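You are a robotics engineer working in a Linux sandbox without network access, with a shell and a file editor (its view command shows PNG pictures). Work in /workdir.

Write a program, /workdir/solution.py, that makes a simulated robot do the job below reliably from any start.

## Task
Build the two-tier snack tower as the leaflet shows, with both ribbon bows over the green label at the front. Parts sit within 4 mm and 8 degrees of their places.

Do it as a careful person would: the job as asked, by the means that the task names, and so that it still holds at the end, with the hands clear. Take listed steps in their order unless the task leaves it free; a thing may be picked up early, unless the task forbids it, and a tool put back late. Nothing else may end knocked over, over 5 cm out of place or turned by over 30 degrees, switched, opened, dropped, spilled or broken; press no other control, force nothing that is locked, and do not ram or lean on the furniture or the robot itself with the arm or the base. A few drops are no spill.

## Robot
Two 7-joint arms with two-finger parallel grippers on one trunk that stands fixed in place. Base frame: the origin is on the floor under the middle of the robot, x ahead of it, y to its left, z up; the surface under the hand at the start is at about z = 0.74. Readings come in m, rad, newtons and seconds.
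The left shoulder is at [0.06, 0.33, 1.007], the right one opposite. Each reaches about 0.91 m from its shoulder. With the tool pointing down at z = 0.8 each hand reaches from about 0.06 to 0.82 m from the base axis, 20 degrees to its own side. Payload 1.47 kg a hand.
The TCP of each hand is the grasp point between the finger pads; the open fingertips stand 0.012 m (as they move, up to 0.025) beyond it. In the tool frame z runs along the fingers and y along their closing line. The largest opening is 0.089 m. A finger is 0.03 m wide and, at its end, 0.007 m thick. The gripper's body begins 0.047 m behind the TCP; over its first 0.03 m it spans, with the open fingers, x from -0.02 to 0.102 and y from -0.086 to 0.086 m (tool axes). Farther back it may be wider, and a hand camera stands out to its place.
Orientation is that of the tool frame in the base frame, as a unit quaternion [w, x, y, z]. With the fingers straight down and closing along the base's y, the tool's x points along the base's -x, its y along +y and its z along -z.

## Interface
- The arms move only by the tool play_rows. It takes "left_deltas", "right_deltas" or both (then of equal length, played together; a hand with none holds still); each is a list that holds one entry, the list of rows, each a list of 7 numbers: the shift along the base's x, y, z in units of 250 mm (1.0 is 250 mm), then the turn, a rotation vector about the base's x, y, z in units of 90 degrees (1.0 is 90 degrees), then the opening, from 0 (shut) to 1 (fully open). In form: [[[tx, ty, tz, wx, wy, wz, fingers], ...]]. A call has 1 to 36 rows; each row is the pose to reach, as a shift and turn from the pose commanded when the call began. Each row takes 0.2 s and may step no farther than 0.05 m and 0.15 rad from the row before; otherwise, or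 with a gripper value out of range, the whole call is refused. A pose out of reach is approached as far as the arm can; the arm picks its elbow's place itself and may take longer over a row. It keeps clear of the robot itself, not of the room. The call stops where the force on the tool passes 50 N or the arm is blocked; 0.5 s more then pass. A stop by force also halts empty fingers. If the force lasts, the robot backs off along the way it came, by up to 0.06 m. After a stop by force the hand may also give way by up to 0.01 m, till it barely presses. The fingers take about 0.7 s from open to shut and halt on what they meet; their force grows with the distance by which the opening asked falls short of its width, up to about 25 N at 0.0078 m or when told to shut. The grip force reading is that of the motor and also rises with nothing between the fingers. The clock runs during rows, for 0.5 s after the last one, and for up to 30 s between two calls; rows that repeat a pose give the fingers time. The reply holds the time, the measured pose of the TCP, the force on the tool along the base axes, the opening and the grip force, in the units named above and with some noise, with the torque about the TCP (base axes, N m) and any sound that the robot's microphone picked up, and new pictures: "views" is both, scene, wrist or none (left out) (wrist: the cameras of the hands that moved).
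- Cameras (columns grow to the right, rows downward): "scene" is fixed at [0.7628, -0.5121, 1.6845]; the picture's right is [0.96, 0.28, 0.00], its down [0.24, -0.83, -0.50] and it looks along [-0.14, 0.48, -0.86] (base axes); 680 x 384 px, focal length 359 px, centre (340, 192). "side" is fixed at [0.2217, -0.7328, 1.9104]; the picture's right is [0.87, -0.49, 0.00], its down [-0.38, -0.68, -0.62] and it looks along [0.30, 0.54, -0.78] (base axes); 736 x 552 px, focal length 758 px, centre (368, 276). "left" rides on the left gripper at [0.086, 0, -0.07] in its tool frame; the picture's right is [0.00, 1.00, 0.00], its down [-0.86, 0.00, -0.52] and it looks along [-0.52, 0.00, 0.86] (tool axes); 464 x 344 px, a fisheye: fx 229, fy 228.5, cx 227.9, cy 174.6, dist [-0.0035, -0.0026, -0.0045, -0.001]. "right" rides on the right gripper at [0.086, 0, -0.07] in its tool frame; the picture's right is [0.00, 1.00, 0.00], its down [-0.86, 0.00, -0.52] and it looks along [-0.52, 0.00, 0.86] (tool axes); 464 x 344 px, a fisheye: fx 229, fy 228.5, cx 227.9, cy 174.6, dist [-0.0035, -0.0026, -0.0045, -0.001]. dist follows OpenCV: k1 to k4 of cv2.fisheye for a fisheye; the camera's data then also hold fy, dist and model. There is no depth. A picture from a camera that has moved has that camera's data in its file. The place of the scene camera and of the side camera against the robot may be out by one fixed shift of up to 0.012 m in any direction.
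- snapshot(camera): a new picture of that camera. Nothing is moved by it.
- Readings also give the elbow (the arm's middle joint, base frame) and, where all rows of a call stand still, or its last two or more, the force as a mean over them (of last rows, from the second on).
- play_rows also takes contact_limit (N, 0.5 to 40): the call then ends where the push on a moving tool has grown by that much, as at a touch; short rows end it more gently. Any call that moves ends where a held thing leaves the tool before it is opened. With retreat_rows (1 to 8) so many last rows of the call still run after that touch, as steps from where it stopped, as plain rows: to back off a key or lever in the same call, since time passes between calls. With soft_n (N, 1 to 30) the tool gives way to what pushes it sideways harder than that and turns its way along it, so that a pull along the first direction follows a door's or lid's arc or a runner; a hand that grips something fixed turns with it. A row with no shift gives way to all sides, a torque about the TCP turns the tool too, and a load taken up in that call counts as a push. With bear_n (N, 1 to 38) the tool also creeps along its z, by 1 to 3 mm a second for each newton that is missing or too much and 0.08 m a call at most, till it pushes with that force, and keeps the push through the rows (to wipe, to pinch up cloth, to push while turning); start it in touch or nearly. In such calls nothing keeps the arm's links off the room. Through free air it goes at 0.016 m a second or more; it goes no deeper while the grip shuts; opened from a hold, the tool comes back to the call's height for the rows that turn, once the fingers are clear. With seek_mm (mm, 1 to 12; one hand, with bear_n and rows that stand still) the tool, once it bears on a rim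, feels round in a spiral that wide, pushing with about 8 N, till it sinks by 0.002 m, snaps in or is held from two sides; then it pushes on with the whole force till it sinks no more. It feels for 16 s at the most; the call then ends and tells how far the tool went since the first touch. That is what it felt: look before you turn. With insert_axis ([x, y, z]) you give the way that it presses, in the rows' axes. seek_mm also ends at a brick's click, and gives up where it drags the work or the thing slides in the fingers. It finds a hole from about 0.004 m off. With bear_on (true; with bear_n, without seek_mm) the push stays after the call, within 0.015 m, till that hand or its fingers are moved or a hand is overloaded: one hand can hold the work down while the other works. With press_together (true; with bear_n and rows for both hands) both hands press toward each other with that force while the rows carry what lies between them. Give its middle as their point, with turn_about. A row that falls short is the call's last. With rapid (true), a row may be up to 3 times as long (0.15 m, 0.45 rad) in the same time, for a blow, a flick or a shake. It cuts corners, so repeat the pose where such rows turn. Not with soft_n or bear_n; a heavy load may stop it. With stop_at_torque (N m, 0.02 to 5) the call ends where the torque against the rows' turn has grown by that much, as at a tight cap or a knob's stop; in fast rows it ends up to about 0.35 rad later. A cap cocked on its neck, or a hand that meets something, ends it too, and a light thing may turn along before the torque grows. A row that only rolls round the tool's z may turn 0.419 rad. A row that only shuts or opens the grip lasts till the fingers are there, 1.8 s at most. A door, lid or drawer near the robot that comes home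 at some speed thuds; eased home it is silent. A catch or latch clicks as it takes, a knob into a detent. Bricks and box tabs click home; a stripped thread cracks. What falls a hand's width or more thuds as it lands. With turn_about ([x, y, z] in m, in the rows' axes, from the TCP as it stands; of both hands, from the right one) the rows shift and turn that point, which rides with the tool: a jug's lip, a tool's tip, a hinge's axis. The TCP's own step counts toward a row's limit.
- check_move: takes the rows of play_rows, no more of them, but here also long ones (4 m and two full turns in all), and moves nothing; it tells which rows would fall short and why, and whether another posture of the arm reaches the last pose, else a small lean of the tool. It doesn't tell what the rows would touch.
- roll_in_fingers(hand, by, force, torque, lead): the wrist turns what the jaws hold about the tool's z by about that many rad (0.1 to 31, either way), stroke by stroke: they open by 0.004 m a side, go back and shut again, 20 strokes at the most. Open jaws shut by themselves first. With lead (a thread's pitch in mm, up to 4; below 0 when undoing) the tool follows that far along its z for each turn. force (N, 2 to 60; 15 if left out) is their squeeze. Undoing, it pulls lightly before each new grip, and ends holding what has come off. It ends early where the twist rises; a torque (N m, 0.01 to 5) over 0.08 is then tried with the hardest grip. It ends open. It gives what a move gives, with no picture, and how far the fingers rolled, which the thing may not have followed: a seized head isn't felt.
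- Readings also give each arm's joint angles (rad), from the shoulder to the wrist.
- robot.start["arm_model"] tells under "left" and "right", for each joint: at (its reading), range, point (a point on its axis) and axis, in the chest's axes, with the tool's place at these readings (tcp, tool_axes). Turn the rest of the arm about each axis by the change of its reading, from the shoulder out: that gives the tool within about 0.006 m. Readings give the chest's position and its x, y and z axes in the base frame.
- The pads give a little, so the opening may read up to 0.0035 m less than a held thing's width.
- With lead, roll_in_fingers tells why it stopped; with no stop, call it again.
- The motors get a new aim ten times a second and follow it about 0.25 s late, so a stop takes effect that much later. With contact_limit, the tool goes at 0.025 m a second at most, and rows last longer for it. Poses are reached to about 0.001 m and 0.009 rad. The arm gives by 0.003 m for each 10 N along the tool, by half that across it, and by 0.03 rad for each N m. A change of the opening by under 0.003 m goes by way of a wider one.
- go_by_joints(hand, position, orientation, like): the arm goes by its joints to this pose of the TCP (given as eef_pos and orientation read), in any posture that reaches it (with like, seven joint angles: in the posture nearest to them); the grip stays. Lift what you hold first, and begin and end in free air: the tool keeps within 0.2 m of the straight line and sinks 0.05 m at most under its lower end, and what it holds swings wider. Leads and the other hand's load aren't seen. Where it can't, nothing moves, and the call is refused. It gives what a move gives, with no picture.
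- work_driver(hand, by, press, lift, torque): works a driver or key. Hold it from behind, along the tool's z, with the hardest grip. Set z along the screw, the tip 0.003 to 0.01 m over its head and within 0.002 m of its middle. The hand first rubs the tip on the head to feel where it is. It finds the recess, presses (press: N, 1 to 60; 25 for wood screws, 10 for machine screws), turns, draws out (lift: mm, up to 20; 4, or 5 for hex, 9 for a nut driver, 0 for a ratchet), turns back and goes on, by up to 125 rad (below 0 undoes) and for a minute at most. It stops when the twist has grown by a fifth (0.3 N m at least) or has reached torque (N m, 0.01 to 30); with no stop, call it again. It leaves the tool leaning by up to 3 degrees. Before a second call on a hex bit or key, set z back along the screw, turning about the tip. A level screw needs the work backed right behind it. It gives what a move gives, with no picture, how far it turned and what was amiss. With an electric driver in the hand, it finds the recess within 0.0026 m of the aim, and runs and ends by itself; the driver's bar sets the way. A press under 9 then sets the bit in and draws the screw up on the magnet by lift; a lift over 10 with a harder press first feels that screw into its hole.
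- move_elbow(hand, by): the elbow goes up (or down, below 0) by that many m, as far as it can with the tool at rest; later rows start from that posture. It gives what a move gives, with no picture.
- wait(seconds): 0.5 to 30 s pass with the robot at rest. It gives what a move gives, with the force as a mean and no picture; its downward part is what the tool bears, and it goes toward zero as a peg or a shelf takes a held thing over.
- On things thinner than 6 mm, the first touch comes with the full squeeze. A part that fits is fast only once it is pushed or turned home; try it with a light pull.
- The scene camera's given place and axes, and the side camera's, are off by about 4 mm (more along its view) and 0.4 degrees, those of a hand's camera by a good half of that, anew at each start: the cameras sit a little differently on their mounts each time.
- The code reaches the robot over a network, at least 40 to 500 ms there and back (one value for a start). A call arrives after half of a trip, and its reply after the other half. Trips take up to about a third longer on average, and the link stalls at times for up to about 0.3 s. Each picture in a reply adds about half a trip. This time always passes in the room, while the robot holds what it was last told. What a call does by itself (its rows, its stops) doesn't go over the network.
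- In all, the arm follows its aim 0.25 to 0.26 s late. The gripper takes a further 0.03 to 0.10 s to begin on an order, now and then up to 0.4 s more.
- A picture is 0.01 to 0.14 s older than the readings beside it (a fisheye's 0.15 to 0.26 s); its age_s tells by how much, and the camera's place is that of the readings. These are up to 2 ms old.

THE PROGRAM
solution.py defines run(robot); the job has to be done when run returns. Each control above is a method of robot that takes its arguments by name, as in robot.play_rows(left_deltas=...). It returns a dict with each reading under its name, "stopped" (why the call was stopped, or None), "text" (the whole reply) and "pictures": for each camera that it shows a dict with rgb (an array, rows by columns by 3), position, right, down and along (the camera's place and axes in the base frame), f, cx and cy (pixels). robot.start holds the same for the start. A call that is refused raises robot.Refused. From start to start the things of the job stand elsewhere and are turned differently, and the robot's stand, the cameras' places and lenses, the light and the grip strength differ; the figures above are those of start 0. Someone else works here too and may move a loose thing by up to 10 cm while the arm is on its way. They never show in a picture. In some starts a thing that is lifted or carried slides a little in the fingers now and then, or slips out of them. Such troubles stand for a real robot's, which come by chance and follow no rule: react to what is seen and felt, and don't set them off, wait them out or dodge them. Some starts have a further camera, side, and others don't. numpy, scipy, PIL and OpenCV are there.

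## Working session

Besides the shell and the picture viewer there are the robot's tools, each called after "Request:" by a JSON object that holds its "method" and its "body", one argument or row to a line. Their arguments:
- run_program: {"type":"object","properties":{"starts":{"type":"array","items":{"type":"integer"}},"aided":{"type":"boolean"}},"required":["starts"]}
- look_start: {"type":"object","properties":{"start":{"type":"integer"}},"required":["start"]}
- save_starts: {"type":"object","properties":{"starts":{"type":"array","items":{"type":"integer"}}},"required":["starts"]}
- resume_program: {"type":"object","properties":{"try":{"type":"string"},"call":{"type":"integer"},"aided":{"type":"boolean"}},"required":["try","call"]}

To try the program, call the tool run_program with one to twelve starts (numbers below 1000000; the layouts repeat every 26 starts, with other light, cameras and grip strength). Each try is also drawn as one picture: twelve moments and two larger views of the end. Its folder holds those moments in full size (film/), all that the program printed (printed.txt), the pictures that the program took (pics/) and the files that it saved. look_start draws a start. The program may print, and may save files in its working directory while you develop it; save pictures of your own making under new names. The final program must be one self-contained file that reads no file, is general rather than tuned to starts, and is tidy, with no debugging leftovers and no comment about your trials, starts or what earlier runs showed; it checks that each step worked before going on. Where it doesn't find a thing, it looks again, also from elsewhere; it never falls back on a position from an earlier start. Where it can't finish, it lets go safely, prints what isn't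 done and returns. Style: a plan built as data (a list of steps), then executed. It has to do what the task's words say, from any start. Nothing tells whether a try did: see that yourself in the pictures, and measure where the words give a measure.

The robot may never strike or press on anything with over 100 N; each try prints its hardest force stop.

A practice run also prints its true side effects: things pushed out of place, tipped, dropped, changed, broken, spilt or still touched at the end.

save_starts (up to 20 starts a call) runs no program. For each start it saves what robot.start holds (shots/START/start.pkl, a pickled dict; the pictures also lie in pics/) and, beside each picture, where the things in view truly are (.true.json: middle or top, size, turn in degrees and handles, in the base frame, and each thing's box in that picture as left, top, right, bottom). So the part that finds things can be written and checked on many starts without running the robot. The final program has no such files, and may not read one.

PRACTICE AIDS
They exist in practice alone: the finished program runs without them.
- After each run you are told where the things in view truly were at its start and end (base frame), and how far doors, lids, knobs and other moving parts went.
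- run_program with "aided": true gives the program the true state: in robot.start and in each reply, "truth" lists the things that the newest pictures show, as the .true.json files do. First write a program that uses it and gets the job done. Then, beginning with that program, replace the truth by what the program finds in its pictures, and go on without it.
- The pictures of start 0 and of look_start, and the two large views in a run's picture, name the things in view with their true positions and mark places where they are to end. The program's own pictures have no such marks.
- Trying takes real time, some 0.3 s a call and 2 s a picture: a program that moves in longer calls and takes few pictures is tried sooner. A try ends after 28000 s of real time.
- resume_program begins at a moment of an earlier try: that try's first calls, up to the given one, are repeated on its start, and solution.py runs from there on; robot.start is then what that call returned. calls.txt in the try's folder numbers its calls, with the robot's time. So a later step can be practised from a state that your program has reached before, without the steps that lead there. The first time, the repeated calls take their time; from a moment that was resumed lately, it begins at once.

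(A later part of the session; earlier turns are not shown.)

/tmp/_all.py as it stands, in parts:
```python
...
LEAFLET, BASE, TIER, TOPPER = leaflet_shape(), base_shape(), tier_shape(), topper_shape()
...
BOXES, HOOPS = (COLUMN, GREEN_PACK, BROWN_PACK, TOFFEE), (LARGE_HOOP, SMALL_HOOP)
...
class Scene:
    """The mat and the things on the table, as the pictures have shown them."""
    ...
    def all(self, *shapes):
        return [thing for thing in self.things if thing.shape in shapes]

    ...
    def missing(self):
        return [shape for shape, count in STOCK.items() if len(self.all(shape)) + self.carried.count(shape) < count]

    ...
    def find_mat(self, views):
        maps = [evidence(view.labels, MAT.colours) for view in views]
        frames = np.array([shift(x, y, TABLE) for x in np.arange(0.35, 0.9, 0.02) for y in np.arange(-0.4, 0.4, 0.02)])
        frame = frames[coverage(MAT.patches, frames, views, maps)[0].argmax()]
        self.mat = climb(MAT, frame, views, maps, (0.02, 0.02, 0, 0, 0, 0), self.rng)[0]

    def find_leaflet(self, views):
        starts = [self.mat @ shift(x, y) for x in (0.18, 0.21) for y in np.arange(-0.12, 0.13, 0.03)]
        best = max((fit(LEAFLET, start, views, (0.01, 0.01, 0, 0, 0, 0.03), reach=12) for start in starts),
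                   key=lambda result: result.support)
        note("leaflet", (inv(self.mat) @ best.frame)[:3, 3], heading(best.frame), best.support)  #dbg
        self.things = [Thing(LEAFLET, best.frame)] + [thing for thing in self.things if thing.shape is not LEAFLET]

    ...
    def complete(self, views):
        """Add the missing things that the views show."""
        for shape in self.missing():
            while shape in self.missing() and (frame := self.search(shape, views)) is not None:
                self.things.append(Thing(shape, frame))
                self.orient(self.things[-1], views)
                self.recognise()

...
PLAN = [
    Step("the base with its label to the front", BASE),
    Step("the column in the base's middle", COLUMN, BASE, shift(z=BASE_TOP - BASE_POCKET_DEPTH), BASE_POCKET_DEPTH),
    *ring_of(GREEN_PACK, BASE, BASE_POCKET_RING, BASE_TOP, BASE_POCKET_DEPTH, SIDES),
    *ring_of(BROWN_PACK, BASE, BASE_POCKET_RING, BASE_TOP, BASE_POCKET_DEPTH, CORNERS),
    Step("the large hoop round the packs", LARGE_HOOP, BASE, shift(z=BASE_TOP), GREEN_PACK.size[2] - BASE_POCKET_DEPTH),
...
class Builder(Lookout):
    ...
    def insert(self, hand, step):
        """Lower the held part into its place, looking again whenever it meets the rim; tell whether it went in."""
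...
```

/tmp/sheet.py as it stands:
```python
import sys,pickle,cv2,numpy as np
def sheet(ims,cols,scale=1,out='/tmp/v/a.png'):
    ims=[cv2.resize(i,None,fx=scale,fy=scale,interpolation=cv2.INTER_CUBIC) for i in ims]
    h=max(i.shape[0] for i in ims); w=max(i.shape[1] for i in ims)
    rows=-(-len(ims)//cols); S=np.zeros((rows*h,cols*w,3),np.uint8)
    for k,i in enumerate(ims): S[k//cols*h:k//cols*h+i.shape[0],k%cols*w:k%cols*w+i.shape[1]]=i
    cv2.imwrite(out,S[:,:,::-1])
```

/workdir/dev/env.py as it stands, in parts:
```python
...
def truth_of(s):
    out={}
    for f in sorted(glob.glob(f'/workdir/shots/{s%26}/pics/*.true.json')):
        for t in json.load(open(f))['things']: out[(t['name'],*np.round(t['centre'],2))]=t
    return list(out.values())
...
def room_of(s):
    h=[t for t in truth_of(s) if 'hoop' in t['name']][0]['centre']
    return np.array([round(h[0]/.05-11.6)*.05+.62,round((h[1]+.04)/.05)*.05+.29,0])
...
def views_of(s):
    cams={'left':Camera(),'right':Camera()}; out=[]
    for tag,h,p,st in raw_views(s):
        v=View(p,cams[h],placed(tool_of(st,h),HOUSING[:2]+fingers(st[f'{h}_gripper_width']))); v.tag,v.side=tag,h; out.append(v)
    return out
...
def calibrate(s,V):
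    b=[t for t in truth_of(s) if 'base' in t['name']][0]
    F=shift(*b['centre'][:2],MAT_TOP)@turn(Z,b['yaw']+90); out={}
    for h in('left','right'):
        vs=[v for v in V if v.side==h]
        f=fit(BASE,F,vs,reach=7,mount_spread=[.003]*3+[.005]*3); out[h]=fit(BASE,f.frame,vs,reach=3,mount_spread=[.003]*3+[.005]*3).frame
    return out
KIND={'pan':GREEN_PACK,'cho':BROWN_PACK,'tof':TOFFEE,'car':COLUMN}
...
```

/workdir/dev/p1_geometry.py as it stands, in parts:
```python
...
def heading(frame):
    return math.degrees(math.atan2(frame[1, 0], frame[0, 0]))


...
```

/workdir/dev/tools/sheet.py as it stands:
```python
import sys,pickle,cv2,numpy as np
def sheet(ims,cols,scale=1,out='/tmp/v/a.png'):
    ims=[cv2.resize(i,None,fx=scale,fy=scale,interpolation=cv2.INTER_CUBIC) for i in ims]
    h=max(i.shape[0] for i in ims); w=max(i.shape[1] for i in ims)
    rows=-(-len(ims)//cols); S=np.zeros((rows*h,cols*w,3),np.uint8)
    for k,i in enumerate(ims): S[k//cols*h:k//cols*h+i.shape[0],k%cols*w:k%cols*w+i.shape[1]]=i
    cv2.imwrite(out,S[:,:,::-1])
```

```bash
cd /workdir/dev; cat p9_builder.py; cat env.py
```

```text
# ---------------------------------------------------------------- the plan

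@dataclass(eq=False)
class Step:
    """A part, what bears it, its place in that thing's frame, and how deep it slides in on its way there."""
    words: str
    shape: Shape
    host: Shape = None
    offset: np.ndarray = None
    depth: float = 0.0


def ring_of(shape, host, radius, top, depth, sides):
    return [Step(f"the {shape.name} at the {side} of the {host.name}", shape, host, pocket(radius, angle, top - depth), depth)
            for side, angle in sides.items()]


SIDES = {"back": 180, "right": 90, "left": 270, "front": 0}
CORNERS = {"back right": 135, "back left": 225, "front right": 45, "front left": 315}
PLAN = [
    Step("the base with its label to the front", BASE),
    Step("the column in the base's middle", COLUMN, BASE, shift(z=BASE_TOP - BASE_POCKET_DEPTH), BASE_POCKET_DEPTH),
    *ring_of(GREEN_PACK, BASE, BASE_POCKET_RING, BASE_TOP, BASE_POCKET_DEPTH, SIDES),
    *ring_of(BROWN_PACK, BASE, BASE_POCKET_RING, BASE_TOP, BASE_POCKET_DEPTH, CORNERS),
    Step("the large hoop round the packs", LARGE_HOOP, BASE, shift(z=BASE_TOP), GREEN_PACK.size[2] - BASE_POCKET_DEPTH),
    Step("the upper tier on the column", TIER, COLUMN, shift(z=COLUMN.size[2] - TIER_SOCKET_DEPTH), TIER_SOCKET_DEPTH),
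    *ring_of(TOFFEE, TIER, TIER_POCKET_RING, TIER_TOP, TIER_POCKET_DEPTH, SIDES),
    Step("the small hoop round the bars", SMALL_HOOP, TIER, shift(z=TIER_TOP), TOFFEE.size[2] - TIER_POCKET_DEPTH),
    Step("the crescent in the post", TOPPER, TIER, shift(z=POST_TOP + PIN_PROUD), PIN_LENGTH - PIN_PROUD),
]

# The hands' cameras survey the table from these places, counted from the mat's middle: x, y, heading, tilt.
SURVEY = {
    "right": [(-0.17, -0.12, 0, 35), (-0.13, -0.36, 20, 35), (0.10, -0.34, 0, 35), (0.06, -0.14, 30, 30)],
    "left": [(-0.17, 0.16, 0, 35), (-0.12, 0.44, 0, 35), (-0.02, 0.27, 0, 25), (0.09, 0.47, 0, 30),
             (0.14, 0.27, 0, 35), (0.08, 0.06, -30, 30)],
}
SURVEY_HEIGHT = 1.06


# ---------------------------------------------------------------- looking about

class Lookout:
    """Moves the hands through free air and keeps the scene up to date."""

    def __init__(self, robot):
        self.link = Link(robot)
        self.hands = [Hand(self.link, side) for side in ("right", "left")]
        self.scene = Scene(PLAN)
        self.planner = Planner(self.scene, self.hands)

    def other(self, hand):
        return next(other for other in self.hands if other is not hand)

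    def airspace(self, hand):
        """What a travelling hand keeps off: all that is known, and the height that any loose thing can have."""
        (near, far), sides = TABLE_SPAN
        unknown = [block((near, far), sides, (0, 0.114))]
        if not self.scene.all(LEAFLET):
            unknown.append(block((0.25, far), (-0.29, 0.29), (0, 0.28)))
        return np.vstack([self.scene.room(), placed(self.scene.mat, unknown), self.scene.solids(), self.other(hand).solids()[0]])

    def park(self, hand):
        if apart(hand.aim, hand.home)[0] > 0.01:
            hand.travel(hand.home, hand.arm.solve(hand.home)[0][0], self.airspace(hand))

    def go(self, hand, target, joints):
        self.park(self.other(hand))
        hand.travel(target, joints, self.airspace(hand))

    def look(self, hand):
        return hand.look(*self.other(hand).solids()[0])

    def look_from(self, hand, place, yaw, tilt):
        """A picture from about this place of the camera, in a list that is empty if there is no way there."""
        inward = unit((hand.arm.shoulder - place) * [1, 1, 0])
        changes = list(itertools.product((0, 0.03, 0.06, 0.1, 0.15), (0, 0.05), (0, 20, -20), (0, 10, -10, 20)))
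        tools = np.array([pose(place + pull * inward + rise * Z) @ turn(Z, yaw + spin) @ turn(Y, -tilt - lean)
                          @ POINTING_DOWN @ pose(-LENS[:3, 3]) for pull, rise, spin, lean in changes])
        self.park(self.other(hand))
        joints, costs = self.planner.rate(hand, tools, [*fingers(hand.width), *hand.load], self.airspace(hand))
        costs = 0.3 * costs + np.abs(changes) @ [20, 10, 0.03, 0.04]
        for index in np.argsort(costs)[:3]:
            if np.isfinite(costs[index]):
                with contextlib.suppress(Trouble):
                    self.go(hand, tools[index], joints[index])
                    if not hand.held and hand.opening < FULL_OPENING:
                        hand.glide(opening=FULL_OPENING)
                    return [self.look(hand)]
        return []

    def sweep(self, offset=(0, 0), spin=0):
        """Pictures of the whole table."""
        return [view for hand in self.hands for x, y, yaw, tilt in SURVEY[hand.side]
                for view in self.look_from(hand, np.r_[self.scene.mat[:2, 3] + (x, y) + offset, SURVEY_HEIGHT], yaw + spin, tilt)]

    def circle(self, point, distance=0.13):
        """Pictures of a point from three sides."""
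        hand = min(self.hands, key=lambda hand: np.linalg.norm(hand.arm.shoulder - point) + bool(hand.held))
        bearing = math.degrees(math.atan2(*(point - hand.arm.shoulder)[1::-1]))
        height, views = max(SURVEY_HEIGHT, self.planner.headroom(point) + 0.17), []
        for back, aside, spin in ((0.2, 1, -20), (1, 0, 0), (0.2, -1, 20)):
            place = np.r_[point[:2], height] + turn(Z, bearing)[:3, :3] @ (-back * distance, aside * distance, 0)
            views += self.look_from(hand, place, bearing + spin, 30 + 15 * back)
        return views

    def calibrate(self, views):
        """Learn from the base, seen from three sides, how each camera sits on its hand; tell whether that worked."""
        base = self.scene.search(BASE, views)
        if base is None:
            return False
        for hand in self.hands[::-1]:
            bearing = math.degrees(math.atan2(*(base[:3, 3] - hand.arm.shoulder)[1::-1]))
            for spin, ahead, tilt in ((-100, 0.05, 10), (0, 0.02, 25), (100, 0.05, 10)):
                place = apply(pose(base[:3, 3] * [1, 1, 0]) @ turn(Z, bearing + spin), (ahead, 0, 1.0))
                views += self.look_from(hand, place, bearing + spin, tilt)
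            own, frame = [view for view in views if view.camera is hand.camera], base
            hand.camera.mount = pose()
            for reach in (8, 3):
                result = fit(BASE, frame, own, reach=reach, mount_spread=(0.003, 0.003, 0.005, 0.005, 0.005, 0.005))
                frame = result.frame
            note("calibrated", hand.side, len(own), frame[:3, 3], heading(frame), result.support, hand.camera.mount[:3, 3])  #dbg
            if result.support < 0.75:
                return False
        return True

    def survey(self):
        """Find the mat, set the cameras right and find all the parts."""
        pictures = self.link.state["pictures"]
        arms = [row for hand in self.hands for row in hand.solids()[0]]
        self.scene.find_mat([View(picture, Camera(), arms) for picture in pictures.values()])
        note("mat", self.scene.mat[:3, 3])  #dbg
        for offset, spin in (((0, 0), 0), ((-0.04, 0.05), -15), ((-0.03, -0.06), 15)):
            views = self.sweep(offset, spin)
            if self.calibrate(views):
                break
        self.scene.find_mat(views)
        self.scene.find_leaflet(views)
        self.scene.complete(views)
        self.refresh()

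    def update(self, views):
        self.scene.carried = [hand.held.shape for hand in self.hands if hand.held]
        self.scene.update(views, np.zeros((0, 17)))

    def refresh(self, *points):
        """Look closely at these points, and then all over the table for whatever is still missing."""
        for point in points:
            self.update(self.circle(point))
        for offset, spin in (((0, 0), 0), ((-0.04, 0.06), -20)):
            if self.scene.missing():
                note("missing", [shape.name for shape in self.scene.missing()])  #dbg
                self.update(self.sweep(offset, spin))


# ---------------------------------------------------------------- building

class Builder(Lookout):
    """Carries out the plan."""

    def __init__(self, robot):
        super().__init__(robot)
        self.suspects = []

    def inspect(self, hand):
        """A picture, after making sure that it shows the things where they are thought to be."""
        view = self.look(hand)
        gone = self.scene.review([view], placed(hand.tool, hand.load))
        if gone:
            self.suspects = [thing.middle for thing in gone if thing.shape is BASE][:1] or [gone[0].middle]
            raise Trouble(f"the {gone[0].shape.name} is not where it was")
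        return view

    def track(self, thing, view, hand, spread):
        """Fit a thing anew; tell whether the picture bears it out."""
        result = fit(thing.shape, thing.frame, [view], spread, np.vstack([self.scene.solids(thing), placed(hand.tool, hand.load)]))
        note("track", thing.shape.name, (result.frame - thing.frame)[:3, 3] * 1e3, apart(result.frame, thing.frame)[1], result.support, result.count)  #dbg
        if result.support > 0.4 and result.count > 12:
            self.scene.move(thing, result.frame)
        return result.support > 0.4

    def measure(self, hand, view):
        """Find how the held part sits in the fingers; tell how far that is from what was thought."""
        shape, tool = hand.held.shape, hand.tool
        pads, expected, others = tool @ shift(z=0.012), tool @ hand.held.frame, self.scene.solids()
        maps = self.scene.maps(shape, [view])
        spread = np.array(HELD_SPREAD) * ((1, 1, 1, 1, 1, 1) if shape in BOXES else (1, 1, 1, 2, 1, 4))
        best = fit(shape, expected, [view], spread, others, pivot=pads)
        slid = [pads @ shift(z=along) @ turn(Y, angle) @ inv(pads) @ expected for along in (0, 0.005, 0.011) for angle in (-7, 0, 7)]
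        slid.append(climb(shape, expected, [view], maps, (0.008, 0, 0.006, 0, 0.15, 0), self.scene.rng, 9, tool[:3, :3])[0])
        rival = max((fit(shape, start, [view], 2 * spread, others, pivot=pads) for start in slid), key=lambda result: result.support)
        note("measure", shape.name, best.support, best.count, rival.support, (inv(tool) @ best.frame - hand.held.frame)[:3, 3] * 1e3, apart(best.frame, expected)[1], (inv(tool) @ rival.frame - hand.held.frame)[:3, 3] * 1e3, apart(rival.frame, expected)[1])  #dbg
        if rival.support > best.support + 0.1:
            best = rival
        if best.support > 0.35:
            hand.held.frame = inv(tool) @ best.frame
        distance, angle = apart(tool @ hand.held.frame, expected)
        return distance + 0.001 * angle

    def fetch(self, pick):
        """Grip a thing after a close look at it, and lift it."""
        hand, thing, grip = pick.route.hand, pick.thing, pick.grip
        self.suspects = [thing.middle]
        note("fetch", hand.side, thing.shape.name, thing.middle, "slant", slant(thing.frame @ grip.frame), grip.width, grip.gap, pick.route.cost)  #dbg
        self.go(hand, pick.route.stops[0], pick.route.joints)
        hand.glide(opening=grip.opening)
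        view = self.inspect(hand)
        level = self.scene.at_rest(thing.shape, thing.frame) is not None and thing.shape is not TOPPER
        if not self.track(thing, view, hand, np.array(LEVEL_SPREAD if level else SEATED_SPREAD) * 0.7):
            self.scene.things.remove(thing)
            raise Trouble(f"the {thing.shape.name} looks different from close by")
        pick = self.planner.pick(hand, thing, grip)
        if not pick:
            raise Trouble(f"the {thing.shape.name} cannot be gripped as planned")
        hand.glide(*pick.route.stops[:2], step=0.02, rest=1)
        if not hand.glide(pick.route.stops[2], step=0.005, contact_limit=3.5):
            hand.glide(pick.route.stops[1])
            raise Trouble(f"the fingers met something at the {thing.shape.name}")
        hand.glide(opening=0)
        note("gripped", hand.width - grip.width, (hand.tool - hand.aim)[:3, 3] * 1e3, apart(hand.tool, hand.aim)[1], hand.read("force"))  #dbg
        if not -0.006 < hand.width - grip.width < 0.004:
            self.let_go(hand, grip.opening)
            raise Trouble(f"the fingers missed the {thing.shape.name}")
        self.scene.things.remove(thing)
        hand.held = Thing(thing.shape, pose((inv(hand.tool) @ hand.aim)[:3, 3] * [1, 0, 1]) @ inv(grip.frame))
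        hand.glide(*pick.lift.stops[1:2], step=0.008)
        if pick.lift.stops[2:]:
            hand.glide(*pick.lift.stops[2:], step=0.02)

    def let_go(self, hand, opening):
        """Open the fingers and draw them back; a held thing stays where it is. Returns that thing."""
        thing = hand.held and Thing(hand.held.shape, hand.tool @ hand.held.frame)
        hand.held = None
        hand.glide(opening=opening)
        hand.glide(hand.aim @ shift(z=-0.035), step=0.012)
        if thing:
            self.scene.things.append(thing)
        self.rise(hand)
        return thing

    def rise(self, hand):
        """Go up until the gripper and its load are above the things round them."""
        solids, height = [*fingers(hand.width), *hand.load], self.planner.headroom(hand.aim[:3, 3])
        if lowest(placed(hand.aim, solids + HOUSING)) < height - 0.003:
            tops = self.planner.raised(hand, hand.aim, solids, height)
            hand.glide(tops[int(np.isfinite(hand.arm.solve(tops, hand.joints)[1]).argmax())], step=0.02)

    def steer(self, hand, goal, **options):
        """Move the held part to a pose, allowing for how far the tool stands off its aim."""
        return hand.glide(goal @ inv(hand.held.frame) @ inv(hand.tool) @ hand.aim, **options)

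    def set_down(self, hand, step):
        """Stand or lay the held thing on a free spot."""
        for _ in range(3):
            route = self.planner.setting_down(hand, hand.held.shape, hand.held.frame, hand.width, step)
            if not route:
                raise Trouble(f"there is no place to put the {hand.held.shape.name} down")
            goal = route.stops[-1] @ hand.held.frame
            self.suspects = [(goal[:3, 3] + hand.tool[:3, 3]) / 2]
            note("set down", goal[:3, 3], goal[:3, 2], slant(route.stops[-1]))  #dbg
            self.go(hand, route.stops[0], route.joints)
            self.suspects = [goal[:3, 3]]
            if self.measure(hand, self.inspect(hand)) < 0.008:
                break
        self.steer(hand, shift(z=0.012) @ goal, step=0.02, rest=1)
        self.steer(hand, shift(z=-0.008) @ goal, step=0.002, contact_limit=2)
        note("down at", (hand.tool @ hand.held.frame - goal)[:3, 3] * 1e3)  #dbg
        hand.held.frame = inv(hand.tool) @ goal
        thing = self.let_go(hand, hand.width + 2 * RELEASE_GAP + 0.002)
        if self.track(thing, view := self.inspect(hand), hand, LEVEL_SPREAD) and thing.shape in BOXES:
            self.scene.orient(thing, [view])

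    def sight(self, hand, step):
        """Take a picture and fit both the held part and what is to bear it; tell how far the part has slid."""
        view = self.inspect(hand)
        base, host = self.scene.one(BASE), self.scene.one(step.host)
        self.track(base, view, hand, np.array(LEVEL_SPREAD) * 0.5)
        if host is not base:
            self.track(host, view, hand, np.array(SEATED_SPREAD) * 0.5)
        return self.measure(hand, view)

    def align(self, hand, step):
        """Bring the held part above its place; tell whether its hold allows that."""
        for _ in range(4):
            way = self.planner.installing(hand, hand.held.frame, hand.width, step)
            if not way:
                return False
            route, hand.held.frame = way[0], hand.held.frame @ way[1]
            self.suspects = [(route.stops[0][:3, 3] + hand.tool[:3, 3]) / 2]
            if step.shape is TIER:
                self.go(hand, shift(z=0.01) @ pose(-0.09 * unit(route.stops[0][:3, 0] * [1, 1, 0])) @ route.stops[0], route.joints)
                self.sight(hand, step)
                hand.glide(route.stops[0], step=0.02)
            else:
                self.go(hand, route.stops[0], route.joints)
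            self.suspects = [self.scene.place(step)[:3, 3]]
            if self.sight(hand, step) < 0.006:
                return True
        return False

    def insert(self, hand, step):
        """Lower the held part into its place, looking again whenever it meets the rim; tell whether it went in."""
        self.steer(hand, shift(z=step.depth + 0.005) @ self.scene.place(step), step=0.015, rest=1)
        for nudge in ((0, 0), (0, 0), (0, 0), *circle(0.0013, 4), *circle(0.0022, 6)):
            if not any(nudge):
                self.sight(hand, step)
            goal = shift(*nudge) @ self.scene.place(step)
            height = min((hand.tool @ hand.held.frame - goal)[2, 3], step.depth + 0.004)
            note("off", (hand.tool @ hand.held.frame - goal)[:3, 3] * 1e3, apart(hand.tool @ hand.held.frame, goal)[1])  #dbg
            self.steer(hand, shift(z=height) @ goal, rest=1)
            note("now", (hand.tool @ hand.held.frame - goal)[:3, 3] * 1e3, apart(hand.tool @ hand.held.frame, goal)[1])  #dbg
            self.steer(hand, shift(z=-0.002) @ goal, step=0.0025, contact_limit=3)
            gap = (hand.tool @ hand.held.frame - goal)[2, 3]
            note("INSERT", step.words, (hand.tool @ hand.held.frame - goal)[:3, 3] * 1e3, apart(hand.tool @ hand.held.frame, goal)[1], hand.read("force"))  #dbg
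            if gap < 0.004:
                return True
            hand.glide(shift(z=0.004) @ hand.aim)
        self.rise(hand)
        return False

    def install(self, hand, step):
        """Put the held part in its place and check it there; tell whether it left the hand."""
        if not (self.align(hand, step) and self.insert(hand, step)):
            return False
        hand.held.frame = inv(hand.tool) @ self.scene.place(step)
        thing = self.let_go(hand, hand.width + 2 * RELEASE_GAP)
        self.scene.recognise()
        view = self.inspect(hand)
        self.track(self.scene.one(BASE), view, hand, np.array(LEVEL_SPREAD) * 0.5)
        seen = self.track(thing, view, hand, SEATED_SPREAD)
        thing.step = None
        self.scene.recognise()
        if not seen or thing.step is not step:
            self.scene.things.remove(thing)
            raise Trouble(f"{step.words} does not sit right")
        return True

    def turn_base(self):
        """Turn the base's label to the front, and draw the base a little into reach where that helps."""
        goal = self.planner.base_goal()
        for _ in range(4):
            distance, angle = apart(self.scene.one(BASE).frame, goal)
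            if distance < 0.012 and angle < 5:
                return
            pick, stops = self.planner.base_move(goal)
            hand = pick.route.hand
            self.fetch(pick)
            hand.glide(*stops[1:], step=0.01, rest=1)
            hand.glide(shift(z=-0.016) @ hand.aim, step=0.003, contact_limit=6)
            frame = hand.tool @ hand.held.frame
            hand.held.frame = inv(hand.tool) @ shift(*frame[:2, 3], MAT_TOP) @ turn(Z, heading(frame))
            base = self.let_go(hand, pick.grip.opening)
            self.suspects = [base.middle]
            self.track(base, self.inspect(hand), hand, LEVEL_SPREAD)

    def advance(self, step):
        """One pick and one placing on the way to a step's end."""
        if step.shape is BASE:
            return self.turn_base()
        if self.scene.place(step) is None:
            raise Trouble(f"the {step.host.name} is not in its place")
        if not any(hand.held for hand in self.hands):
            self.fetch(self.planner.next_pick(step))
        hand = next(hand for hand in self.hands if hand.held)
        if hand.held.shape is not step.shape or not self.install(hand, step):
            self.set_down(hand, step)

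    def recover(self):
        """After trouble: get the hands up and see how things stand now."""
        with contextlib.suppress(Trouble):
            for hand in self.hands:
                self.rise(hand)
            points, self.suspects = self.suspects, []
            self.refresh(*points)

    def build(self):
        """Work through the plan, always at its first open step; tell which steps are left."""
        self.survey()
        pending, tries = PLAN[:1], collections.Counter()
        while steps := pending + self.scene.open_steps():
            step = steps[0]
            tries[step] += 1
            if tries[step] > 9:
                break
            note("STEP", step.words, self.link.state["clock"])  #dbg
            try:
                self.advance(step)
                pending = []
            except Trouble as trouble:
                print(f"Trouble with {step.words}: {trouble}.")
                self.recover()
        return steps

    def withdraw(self):
        """Put down what is still held and take the hands away."""
        for hand in self.hands:
            with contextlib.suppress(Trouble):
                if hand.held:
                    self.set_down(hand, None)
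            with contextlib.suppress(Trouble):
                self.rise(hand)
                self.park(hand)


def run(robot):
    robot = Recorder(robot)  #dbg
    builder = Builder(robot)
    Recorder.builder = builder  #dbg
    left = builder.build()
    builder.withdraw()
    for step in left:
        print(f"Not done: {step.words}.")
    if not left:
        print("The tower is built.")
    audit(builder)  #dbg
import glob,pickle,sys,os,json
_src=''.join(open(f).read() for f in sorted(glob.glob('/workdir/dev/p[0-9]*_*.py')))
open('/tmp/_all.py','w').write(_src)
exec(compile(_src,'/tmp/_all.py','exec'))
np.set_printoptions(precision=4,suppress=True,linewidth=160)
sys.path.insert(0,'/workdir/dev/tools')
def start_of(s): return pickle.load(open(f'/workdir/shots/{s}/start.pkl','rb'))
def truth_of(s):
    out={}
    for f in sorted(glob.glob(f'/workdir/shots/{s%26}/pics/*.true.json')):
        for t in json.load(open(f))['things']: out[(t['name'],*np.round(t['centre'],2))]=t
    return list(out.values())
SETS={4:'007_start4',22:'007_start22',3:'008_start3',5:'008_start5',9:'008_start9',13:'008_start13',14:'008_start14',16:'008_start16',23:'008_start23'}
def raw_views(s): return pickle.load(open(f'/workdir/runs/{SETS[s]}/views.pkl','rb'))
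def room_of(s):
    h=[t for t in truth_of(s) if 'hoop' in t['name']][0]['centre']
    return np.array([round(h[0]/.05-11.6)*.05+.62,round((h[1]+.04)/.05)*.05+.29,0])
def P(p): return {k:(np.array(v) if k in('position','right','down','along') else v) for k,v in p.items()}
from sheet import sheet
def tool_of(st,h): return pose(st[f'{h}_eef_pos'],Rotation.from_quat(np.roll(st[f'{h}_orientation'],-1)).as_matrix())
def views_of(s):
    cams={'left':Camera(),'right':Camera()}; out=[]
    for tag,h,p,st in raw_views(s):
        v=View(p,cams[h],placed(tool_of(st,h),HOUSING[:2]+fingers(st[f'{h}_gripper_width']))); v.tag,v.side=tag,h; out.append(v)
    return out
def draw(v,items,k=3,crop=None,others=()):
    im=cv2.resize(v.image,None,fx=k,fy=k,interpolation=cv2.INTER_CUBIC); P_=[]
    for sh,f in items:
        e=visible_edges(sh,f,v,others)
        if not len(e): continue
        p=(v.project(apply(f,e[:,:3]))+.5)*k-.5; P_.append(p)
        for q in p: cv2.circle(im,tuple((q*4).round().astype(int).tolist()),4,(255,0,255),-1,cv2.LINE_AA,2)
    if crop and P_:
        c=(np.vstack(P_).min(0)+np.vstack(P_).max(0))/2; im=cv2.getRectSubPix(im,(crop,crop),(float(c[0]),float(c[1])))
    return im
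def resid(shape,F,v,others=(),reach=2.5):
    e=visible_edges(shape,F,v,others)
    if not len(e): return e,np.zeros(0),np.zeros(0),np.zeros(0)
    w=moved(F,e); p=v.project(w[:,:3]); n=unit(v.project(w[:,:3]+.001*w[:,3:6])-p)[:,::-1]*[1,-1]
    out=np.where((np.abs(e[:,5])>.9)[:,None],unit(w[:,6:9]+w[:,9:12]),np.cross(w[:,3:6],F[:3,2])); g=((v.project(w[:,:3]+.001*out)-p)*n).sum(1)
    m,s=find_edges(v,p,n,reach,shape.colours,1-e[:,12]); return e,m*np.sign(g),np.abs(g),s
def calibrate(s,V):
    b=[t for t in truth_of(s) if 'base' in t['name']][0]
    F=shift(*b['centre'][:2],MAT_TOP)@turn(Z,b['yaw']+90); out={}
    for h in('left','right'):
        vs=[v for v in V if v.side==h]
        f=fit(BASE,F,vs,reach=7,mount_spread=[.003]*3+[.005]*3); out[h]=fit(BASE,f.frame,vs,reach=3,mount_spread=[.003]*3+[.005]*3).frame
    return out
KIND={'pan':GREEN_PACK,'cho':BROWN_PACK,'tof':TOFFEE,'car':COLUMN}
def true_frame(t):
    sh=KIND[t['name'][:3]]; thick,wide,tall=sh.size; c=np.array(t['centre']); F=pose(c)@turn(Z,t['yaw']+90)
    if t['tilt']>5:
        h=t['foot_top_z'][1]-t['foot_top_z'][0]
        if abs(h-wide)<.002 and wide!=thick: F=pose(c)@turn(Z,t['yaw'])@turn(X,90)
        else: F=F@turn(Y,t['tilt'])
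    return sh,F@shift(z=-tall/2)
PAL=np.array([(150,110,70),(60,90,200),(170,170,170),(255,255,255),(255,140,0),(90,30,10),(255,230,0),(0,200,0),(255,0,0),(30,30,30),(0,0,60)],np.uint8)
def crop(im,c,w,k): return cv2.resize(cv2.getRectSubPix(im,(w,w),(float(c[0]),float(c[1]))),None,fx=k,fy=k,interpolation=cv2.INTER_NEAREST if im.max()==255 and len(np.unique(im))<30 else cv2.INTER_CUBIC)
def near_views(V,p,n):
    ok=[v for v in V if sample(v.labels,*v.project(np.array([p])).T,UNSEEN,cv2.INTER_NEAREST)[0,0]!=UNSEEN and (p-v.eye[:3,3])@v.eye[:3,2]>0]
    return sorted(ok,key=lambda v:np.linalg.norm(v.eye[:3,3]-p))[:n]
def closeups(V,p,items,n=3,w=100,k=3):
    out=[]
    for v in near_views(V,np.array(p),n):
        c=v.project(np.array([p]))[0]; big=draw(v,items,k)
        out.append(np.vstack([cv2.getRectSubPix(big,(w*k,w*k),(float(c[0]*k+1),float(c[1]*k+1))),crop(PAL[v.labels],c.round(),w,k)]))
    return out
SHAPES={s.name:s for s in [*STOCK,LEAFLET,STAND]}
def true_frames(s,V):
    out=[]
    for t in truth_of(s):
        if t['name'][:3] not in KIND: continue
        sh=KIND[t['name'][:3]]; thick,wide,tall=sh.size; c=np.array(t['centre']); h=t['foot_top_z'][1]-t['foot_top_z'][0]
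        if t['tilt']<5: C=[pose(c)@turn(Z,t['yaw']+90)]
        else:
            edge=abs(h-wide)<.002 and wide!=thick
            C=[pose(c)@turn(Z,a)@(turn(X,90) if edge else turn(Y,t['tilt'])) for a in (np.arange(0,360,3) if edge else (t['yaw']+90,t['yaw']-90))]
        C=np.array([f@shift(z=-tall/2) for f in C])
        out.append((sh,C[coverage(sh.patches,C,V,[evidence(v.labels,sh.colours) for v in V])[0].argmax()]))
    return out
```

```bash
cd /workdir/dev; cat tools/scenetest.py tools/runscene.sh tools/sheet.py; python3 -c "
from env import *
for t in truth_of(4): print(t)
"; ls /workdir/runs /workdir/shots
```

```text
import sys,time; sys.path.insert(0,'/workdir/dev')
from env import *
for s in map(int,sys.argv[1:]):
    V=views_of(s); calibrate(s,V); r=room_of(s); S=Scene(PLAN); t0=time.time()
    S.find_mat(V); print(s,'mat',S.mat[:3,3]-r,heading(S.mat))
    S.find_leaflet(V)
    for sh,n in STOCK.items():
        for k in range(n):
            f=S.search(sh,V)
            if f is None: print('  MISSING',sh.name); break
            S.things.append(Thing(sh,f))
    print('time',time.time()-t0)
    for t in truth_of(s):
        if t['name'][:3] in KIND:
            sh=KIND[t['name'][:3]]
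            if not S.all(sh): continue
            th=min(S.all(sh),key=lambda x:np.linalg.norm(x.middle-t['centre']))
            e=(th.middle-t['centre'])*1e3
            if t['tilt'] or np.abs(e).max()>1.8: print(f"  {t['name'][:4]} err {(th.middle-t['centre'])*1e3} tilt {t['tilt']} {np.degrees(np.arccos(th.frame[2,2].clip(-1,1))):.0f} top {th.frame[:2,2].round(1)} at {t['centre'][:2]}")
    pickle.dump([(t.shape.name,t.frame) for t in S.things],open(f'/tmp/scene{s}.pkl','wb'))
export OMP_NUM_THREADS=1 OPENBLAS_NUM_THREADS=1; T=/workdir/dev/tools/scenetest.py; (python3 $T 4 22 3 5 > /tmp/o1 &  python3 $T 9 13 14 16 23 > /tmp/o2; wait); cat /tmp/o1 /tmp/o2 | awk '/search/{ if ($(NF-1)<0.72 || $NF<0.55 || /cresc/) print; next} /leaflet/{next} {print}'
import sys,pickle,cv2,numpy as np
def sheet(ims,cols,scale=1,out='/tmp/v/a.png'):
    ims=[cv2.resize(i,None,fx=scale,fy=scale,interpolation=cv2.INTER_CUBIC) for i in ims]
    h=max(i.shape[0] for i in ims); w=max(i.shape[1] for i in ims)
    rows=-(-len(ims)//cols); S=np.zeros((rows*h,cols*w,3),np.uint8)
    for k,i in enumerate(ims): S[k//cols*h:k//cols*h+i.shape[0],k%cols*w:k%cols*w+i.shape[1]]=i
    cv2.imwrite(out,S[:,:,::-1])
{'name': 'tower base', 'centre': [0.595, 0.04, 0.765], 'size': [0.216, 0.216, 0.032], 'yaw': -90.0, 'tilt': 0, 'foot_top_z': [0.749, 0.781], 'box': [362, 242, 476, 353]}
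{'name': 'pandan wafer pack', 'centre': [0.382, 0.316, 0.751], 'size': [0.038, 0.022, 0.092], 'yaw': -91.0, 'tilt': 90, 'foot_top_z': [0.74, 0.762], 'box': [270, 392, 286, 445]}
{'name': 'chocolate wafer pack', 'centre': [0.69, 0.593, 0.759], 'size': [0.038, 0.022, 0.092], 'yaw': -180.0, 'tilt': 90, 'foot_top_z': [0.74, 0.778], 'box': [99, 252, 155, 270]}
{'name': 'pandan wafer pack', 'centre': [0.688, 0.509, 0.77], 'size': [0.038, 0.022, 0.092], 'yaw': 179.0, 'tilt': 63, 'foot_top_z': [0.739, 0.801], 'box': [143, 244, 196, 271]}
{'name': 'chocolate wafer pack', 'centre': [0.909, 0.337, 0.786], 'size': [0.038, 0.022, 0.092], 'yaw': 112.0, 'tilt': 0, 'foot_top_z': [0.74, 0.832], 'box': [244, 125, 273, 163]}
{'name': 'pandan wafer pack', 'centre': [0.853, 0.318, 0.786], 'size': [0.038, 0.022, 0.092], 'yaw': -148.0, 'tilt': 0, 'foot_top_z': [0.74, 0.832], 'box': [255, 150, 282, 190]}
{'name': 'chocolate wafer pack', 'centre': [0.647, 0.193, 0.795], 'size': [0.038, 0.022, 0.092], 'yaw': -179.0, 'tilt': 0, 'foot_top_z': [0.749, 0.841], 'box': [329, 250, 344, 284]}
{'name': 'pandan wafer pack', 'centre': [0.594, 0.541, 0.786], 'size': [0.038, 0.022, 0.092], 'yaw': 6.0, 'tilt': 0, 'foot_top_z': [0.74, 0.832], 'box': [132, 289, 163, 321]}
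{'name': 'chocolate wafer pack', 'centre': [0.509, 0.212, 0.795], 'size': [0.038, 0.022, 0.092], 'yaw': 136.0, 'tilt': 0, 'foot_top_z': [0.749, 0.841], 'box': [315, 325, 341, 349]}
{'name': 'toffee bar', 'centre': [0.617, 0.476, 0.775], 'size': [0.032, 0.016, 0.07], 'yaw': 180.0, 'tilt': 0, 'foot_top_z': [0.74, 0.81], 'box': [175, 280, 195, 306]}
{'name': 'toffee bar', 'centre': [0.503, 0.422, 0.784], 'size': [0.032, 0.016, 0.07], 'yaw': -179.0, 'tilt': 0, 'foot_top_z': [0.749, 0.819]}
{'name': 'toffee bar', 'centre': [0.518, 0.506, 0.748], 'size': [0.032, 0.016, 0.07], 'yaw': 5.0, 'tilt': 90, 'foot_top_z': [0.74, 0.756], 'box': [157, 337, 192, 354]}
{'name': 'toffee bar', 'centre': [0.835, 0.362, 0.748], 'size': [0.032, 0.016, 0.07], 'yaw': -86.0, 'tilt': 90, 'foot_top_z': [0.74, 0.756], 'box': [240, 170, 259, 206]}
{'name': 'card column', 'centre': [0.468, -0.139, 0.796], 'size': [0.04, 0.04, 0.094], 'yaw': -12.0, 'tilt': 0, 'foot_top_z': [0.749, 0.843], 'box': [510, 338, 526, 361]}
{'name': 'upper tier', 'centre': [0.69, -0.15, 0.799], 'size': [0.132, 0.132, 0.1], 'yaw': -90.0, 'tilt': 0, 'foot_top_z': [0.749, 0.849], 'box': [480, 210, 549, 275]}
{'name': 'large ribbon hoop', 'centre': [0.58, -0.29, 0.762], 'size': [0.171, 0.19, 0.026], 'yaw': -90.0, 'tilt': 0, 'foot_top_z': [0.749, 0.775], 'box': [547, 243, 643, 327]}
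/workdir/runs:
003_start19
004_start0
005_start1
006_start0
006_start19
006_start24
007_start22
007_start4
008_start0
008_start13
008_start14
008_start16
008_start23
008_start3
008_start5
008_start9
009_start0
009_start7
010_start0
010_start25
010_start7
011_start25

/workdir/shots:
0
1
10
11
12
13
14
15
16
17
18
19
2
20
21
22
23
24
25
3
4
5
6
7
8
9
```

```bash
cd /workdir/dev; python3 -c "
from env import *
import collections
for s in range(26):
    T=truth_of(s); c=collections.Counter(t['name'] for t in T)
    print(s,room_of(s),len(T),{k[:7]:v for k,v in c.items() if k[:3] not in('pan','cho','tof') or v!=4}.keys(), [(k,v) for k,v in c.items() if k[:3] in('pan','cho','tof') and v!=4])
for s in (0,1,2):
  for t in truth_of(s):
    if t['name'][:3] not in KIND: print(s,t)
"
```

```text
0 [ 0.62 -0.01  0.  ] 16 dict_keys(['tower b', 'card co', 'upper t', 'large r']) []
1 [0.62 0.04 0.  ] 16 dict_keys(['tower b', 'card co', 'upper t', 'large r']) []
2 [ 0.62 -0.16  0.  ] 16 dict_keys(['tower b', 'card co', 'upper t', 'large r']) []
3 [ 0.62 -0.06  0.  ] 16 dict_keys(['tower b', 'card co', 'upper t', 'large r']) []
4 [0.62 0.04 0.  ] 16 dict_keys(['tower b', 'card co', 'upper t', 'large r']) []
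5 [0.62 0.04 0.  ] 16 dict_keys(['tower b', 'card co', 'upper t', 'large r']) []
6 [ 0.62 -0.06  0.  ] 16 dict_keys(['tower b', 'card co', 'upper t', 'large r']) []
7 [ 0.62 -0.01  0.  ] 16 dict_keys(['tower b', 'card co', 'upper t', 'large r']) []
8 [ 0.67 -0.01  0.  ] 16 dict_keys(['tower b', 'card co', 'upper t', 'large r']) []
9 [0.62 0.04 0.  ] 16 dict_keys(['tower b', 'card co', 'upper t', 'large r']) []
10 [ 0.62 -0.06  0.  ] 16 dict_keys(['tower b', 'card co', 'upper t', 'large r']) []
11 [0.62 0.04 0.  ] 16 dict_keys(['tower b', 'card co', 'upper t', 'large r']) []
12 [0.62 0.04 0.  ] 16 dict_keys(['tower b', 'card co', 'upper t', 'large r']) []
13 [ 0.62 -0.01  0.  ] 16 dict_keys(['tower b', 'card co', 'upper t', 'large r']) []
14 [0.62 0.04 0.  ] 16 dict_keys(['tower b', 'card co', 'upper t', 'large r']) []
15 [0.62 0.14 0.  ] 16 dict_keys(['tower b', 'card co', 'upper t', 'large r']) []
16 [ 0.62 -0.06  0.  ] 16 dict_keys(['tower b', 'card co', 'upper t', 'large r']) []
17 [0.67 0.04 0.  ] 16 dict_keys(['tower b', 'card co', 'upper t', 'large r']) []
18 [ 0.62 -0.06  0.  ] 16 dict_keys(['tower b', 'card co', 'upper t', 'large r']) []
19 [ 0.62 -0.06  0.  ] 16 dict_keys(['tower b', 'card co', 'upper t', 'large r']) []
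20 [ 0.62 -0.06  0.  ] 16 dict_keys(['tower b', 'card co', 'upper t', 'large r']) []
21 [0.62 0.04 0.  ] 16 dict_keys(['tower b', 'card co', 'upper t', 'large r']) []
22 [0.62 0.04 0.  ] 16 dict_keys(['tower b', 'card co', 'upper t', 'large r']) []
23 [ 0.67 -0.01  0.  ] 16 dict_keys(['tower b', 'card co', 'upper t', 'large r']) []
24 [ 0.67 -0.11  0.  ] 16 dict_keys(['tower b', 'card co', 'upper t', 'large r']) []
25 [0.62 0.04 0.  ] 16 dict_keys(['tower b', 'card co', 'upper t', 'large r']) []
0 {'name': 'tower base', 'centre': [0.564, 0.008, 0.765], 'size': [0.216, 0.216, 0.032], 'yaw': -90.0, 'tilt': 0, 'foot_top_z': [0.749, 0.781], 'box': [275, 275, 391, 372]}
0 {'name': 'upper tier', 'centre': [0.69, -0.2, 0.799], 'size': [0.132, 0.132, 0.1], 'yaw': -90.0, 'tilt': 0, 'foot_top_z': [0.749, 0.849], 'box': [413, 341, 489, 409]}
0 {'name': 'large ribbon hoop', 'centre': [0.58, -0.34, 0.762], 'size': [0.171, 0.19, 0.026], 'yaw': -90.0, 'tilt': 0, 'foot_top_z': [0.749, 0.775], 'box': [386, 415, 500, 521]}
1 {'name': 'tower base', 'centre': [0.663, 0.056, 0.765], 'size': [0.216, 0.216, 0.032], 'yaw': 178.0, 'tilt': 0, 'foot_top_z': [0.749, 0.781], 'box': [355, 190, 464, 292]}
1 {'name': 'upper tier', 'centre': [0.69, -0.15, 0.799], 'size': [0.132, 0.132, 0.1], 'yaw': -90.0, 'tilt': 0, 'foot_top_z': [0.749, 0.849], 'box': [467, 163, 533, 224]}
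1 {'name': 'large ribbon hoop', 'centre': [0.581, -0.29, 0.762], 'size': [0.171, 0.19, 0.026], 'yaw': -90.0, 'tilt': 0, 'foot_top_z': [0.749, 0.775], 'box': [540, 172, 623, 248]}
2 {'name': 'tower base', 'centre': [0.595, -0.16, 0.765], 'size': [0.216, 0.216, 0.032], 'yaw': -90.0, 'tilt': 0, 'foot_top_z': [0.749, 0.781], 'box': [293, 188, 417, 311]}
2 {'name': 'upper tier', 'centre': [0.69, -0.35, 0.799], 'size': [0.132, 0.132, 0.1], 'yaw': -90.0, 'tilt': 0, 'foot_top_z': [0.749, 0.849], 'box': [195, 199, 272, 275]}
2 {'name': 'large ribbon hoop', 'centre': [0.581, -0.49, 0.762], 'size': [0.171, 0.19, 0.026], 'yaw': -90.0, 'tilt': 0, 'foot_top_z': [0.749, 0.775], 'box': [145, 96, 244, 196]}
```

```bash
cd /workdir/dev; cat > tools/scenetest.py <<'E'
import sys,time; sys.path.insert(0,'/workdir/dev')
from env import *
for s in map(int,sys.argv[1:]):
    V=views_of(s); calibrate(s,V); r=room_of(s); S=Scene(PLAN); t0=time.time()
    S.find_mat(V); print(s,'mat',S.mat[:3,3]-r,heading(S.mat))
    S.find_leaflet(V); S.complete(V)
    print('time',time.time()-t0,[x.name for x in S.missing()])
    for th in S.all(*HOOPS,TOPPER,TIER,BASE,LEAFLET): print('  ',th.shape.name,th.frame[:3,3]-r,round(heading(th.frame),1),th.frame[:3,2])
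    for t in truth_of(s):
        if t['name'][:3] in KIND:
            sh=KIND[t['name'][:3]]
            if not S.all(sh): continue
            th=min(S.all(sh),key=lambda x:np.linalg.norm(x.middle-t['centre']))
            e=(th.middle-t['centre'])*1e3
            if t['tilt'] or np.abs(e).max()>1.8 or th.frame[2,2]<0: print(f"  {t['name'][:4]} err {(th.middle-t['centre'])*1e3} tilt {t['tilt']} {np.degrees(np.arccos(th.frame[2,2].clip(-1,1))):.0f} top {th.frame[:2,2].round(1)} at {t['centre'][:2]}")
    pickle.dump([(t.shape.name,t.frame) for t in S.things],open(f'/tmp/scene{s}.pkl','wb'))
E
mkdir -p /tmp/v; bash tools/runscene.sh 2>&1 | grep -v 'flip\|search' | head -120
```

```text
4 mat [-0.0024 -0.0004  0.74  ] 0.0
time 22.613982915878296 []
   base [-0.0254  0.0001  0.749 ] -180.0 [0. 0. 1.]
   upper tier [ 0.0702 -0.1905  0.749 ] 179.9 [0. 0. 1.]
   large hoop [-0.03   -0.3299  0.749 ] -0.3 [0. 0. 1.]
   small hoop [-0.0251 -0.3296  0.749 ] -0.1 [0. 0. 1.]
   crescent topper [ 0.1159 -0.3452  0.7834] 1.5 [-0.0134  0.0348  0.9993]
  pand err [-0.2014  0.3067 -0.    ] tilt 90 90 top [-1.  0.] at [0.382, 0.316]
  choc err [-0.9074 -0.3762  0.    ] tilt 90 90 top [0. 1.] at [0.69, 0.593]
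  pand err [-0.6463 -1.9433 -1.1869] tilt 63 67 top [0.  0.9] at [0.688, 0.509]
  toff err [-0.1916  0.7922  0.    ] tilt 90 90 top [-0.1  1. ] at [0.518, 0.506]
  toff err [0.1281 0.4737 0.    ] tilt 90 90 top [1.  0.1] at [0.835, 0.362]
22 mat [-0.0025 -0.0012  0.74  ] 0.0
time 22.575613975524902 []
   base [-0.0253 -0.0005  0.749 ] 0.0 [0. 0. 1.]
   upper tier [ 0.0702 -0.191   0.749 ] 180.0 [0. 0. 1.]
   large hoop [-0.0296 -0.3309  0.749 ] -0.4 [0. 0. 1.]
   small hoop [-0.0244 -0.3307  0.749 ] -0.4 [0. 0. 1.]
   crescent topper [ 0.1169 -0.3448  0.7825] 5.3 [-0.0189  0.0459  0.9988]
  choc err [ 0.1205 -0.7543  0.    ] tilt 90 90 top [-0.1  1. ] at [0.518, 0.539]
3 mat [-0.0065  0.0094  0.74  ] 0.0
time 26.102407693862915 []
   base [-0.0288  0.0106  0.749 ] 0.1 [0. 0. 1.]
   upper tier [ 0.0668 -0.1795  0.749 ] -0.1 [0. 0. 1.]
   large hoop [-0.033 -0.319  0.749] -0.4 [0. 0. 1.]
   small hoop [-0.0279 -0.3188  0.749 ] -0.4 [0. 0. 1.]
   crescent topper [ 0.1107 -0.3316  0.7843] 2.4 [0.0444 0.0276 0.9986]
  pand err [ 0.1204 -0.3877  0.    ] tilt 90 90 top [-1.  0.] at [0.852, 0.185]
  choc err [-0.7394 -0.7152  0.    ] tilt 90 90 top [-1.   0.1] at [0.836, 0.262]
  choc err [ 0.0859 -0.1208  0.    ] tilt 90 90 top [0.2 1. ] at [0.779, 0.449]
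  choc err [-0.1304 -0.3883 -0.    ] tilt 90 90 top [-1.  0.] at [0.383, 0.24]
5 mat [-0.0038 -0.0051  0.74  ] 0.0
time 23.907928466796875 []
   base [-0.1448  0.0378  0.749 ] 155.7 [0. 0. 1.]
   upper tier [ 0.0712 -0.1903  0.749 ] -179.7 [0. 0. 1.]
   large hoop [-0.0285 -0.3297  0.749 ] 1.0 [0. 0. 1.]
   small hoop [-0.0231 -0.3298  0.749 ] 1.1 [0. 0. 1.]
   crescent topper [ 0.1155 -0.3417  0.7856] 2.9 [0.0182 0.0191 0.9997]
  pand err [-0.8284  0.0324  0.    ] tilt 90 90 top [1.  0.1] at [0.836, 0.323]
9 mat [-0.0024 -0.0003  0.74  ] 0.0
time 25.71199870109558 []
   base [-0.0247  0.0002  0.749 ] 179.9 [0. 0. 1.]
   upper tier [ 0.0707 -0.1908  0.749 ] 90.0 [0. 0. 1.]
   large hoop [-0.0293 -0.3296  0.749 ] 0.5 [0. 0. 1.]
   small hoop [-0.0243 -0.3294  0.749 ] 1.2 [0. 0. 1.]
   crescent topper [ 0.1149 -0.3418  0.7842] 1.2 [0.0234 0.0159 0.9996]
  pand err [0.1247 0.6695 0.    ] tilt 90 90 top [-1. -0.] at [0.397, -0.072]
  card err [ 0.9081 -0.1934  0.    ] tilt 90 90 top [-0.9  0.4] at [0.385, 0.213]
13 mat [-0.0029 -0.      0.74  ] 0.0
time 25.52397322654724 []
   base [-0.0244  0.0003  0.749 ] -179.9 [0. 0. 1.]
   upper tier [ 0.071  -0.1898  0.749 ] 90.1 [0. 0. 1.]
   large hoop [-0.0284 -0.3295  0.749 ] -0.0 [0. 0. 1.]
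   small hoop [-0.0231 -0.3293  0.749 ] -0.3 [0. 0. 1.]
   crescent topper [ 0.1161 -0.3424  0.7846] 1.9 [0.0091 0.0333 0.9994]
  pand err [-0.04   -0.9201  0.    ] tilt 90 90 top [1.  0.2] at [0.845, 0.414]
  pand err [ 0.0923 -0.069   0.    ] tilt 90 90 top [-1.   0.1] at [0.391, 0.286]
  pand err [ 0.0994 -2.1916  0.    ] tilt 90 90 top [0. 1.] at [0.616, 0.482]
  toff err [ 0.6109 -0.9293  0.    ] tilt 90 90 top [-1.  -0.1] at [0.404, 0.027]
14 mat [-0.0024  0.      0.74  ] 0.0
time 23.76918864250183 []
   base [-0.0252  0.0001  0.749 ] -180.0 [0. 0. 1.]
   upper tier [ 0.0705 -0.1904  0.749 ] -180.0 [0. 0. 1.]
   large hoop [-0.0299 -0.3298  0.749 ] -0.5 [0. 0. 1.]
   small hoop [-0.0249 -0.3297  0.749 ] -0.3 [0. 0. 1.]
   crescent topper [ 0.1156 -0.3439  0.7833] 0.7 [-0.0001  0.05    0.9987]
  pand err [-0.1412 -0.3976  0.    ] tilt 90 90 top [-1.  -0.2] at [0.375, 0.076]
  toff err [0.4039 0.202  0.    ] tilt 90 90 top [1.  0.1] at [0.823, 0.389]
16 mat [-0.0029  0.0011  0.74  ] 0.0
time 25.464437246322632 []
   base [-0.0255  0.0007  0.749 ] 0.0 [0. 0. 1.]
   upper tier [ 0.0698 -0.1893  0.749 ] 90.1 [0. 0. 1.]
   large hoop [-0.0302 -0.3285  0.749 ] 0.7 [0. 0. 1.]
   small hoop [-0.0253 -0.3284  0.749 ] 1.7 [0. 0. 1.]
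   crescent topper [ 0.1139 -0.3407  0.7842] 1.7 [0.0176 0.0069 0.9998]
  pand err [-1.3803  1.1148  0.    ] tilt 90 90 top [-1. -0.] at [0.397, 0.034]
  card err [-0.6025  1.3309  0.    ] tilt 90 90 top [1.  0.2] at [0.381, -0.187]
23 mat [-0.0053  0.0098  0.74  ] 0.0
time 24.131097078323364 []
   base [-0.1043  0.0116  0.749 ] 7.2 [0. 0. 1.]
   upper tier [ 0.071  -0.1895  0.749 ] 180.0 [0. 0. 1.]
   large hoop [-0.0292 -0.3289  0.749 ] 0.3 [0. 0. 1.]
   small hoop [-0.0239 -0.3289  0.749 ] -0.3 [0. 0. 1.]
   crescent topper [ 0.1149 -0.3429  0.7837] 3.8 [0.0187 0.0421 0.9989]
```

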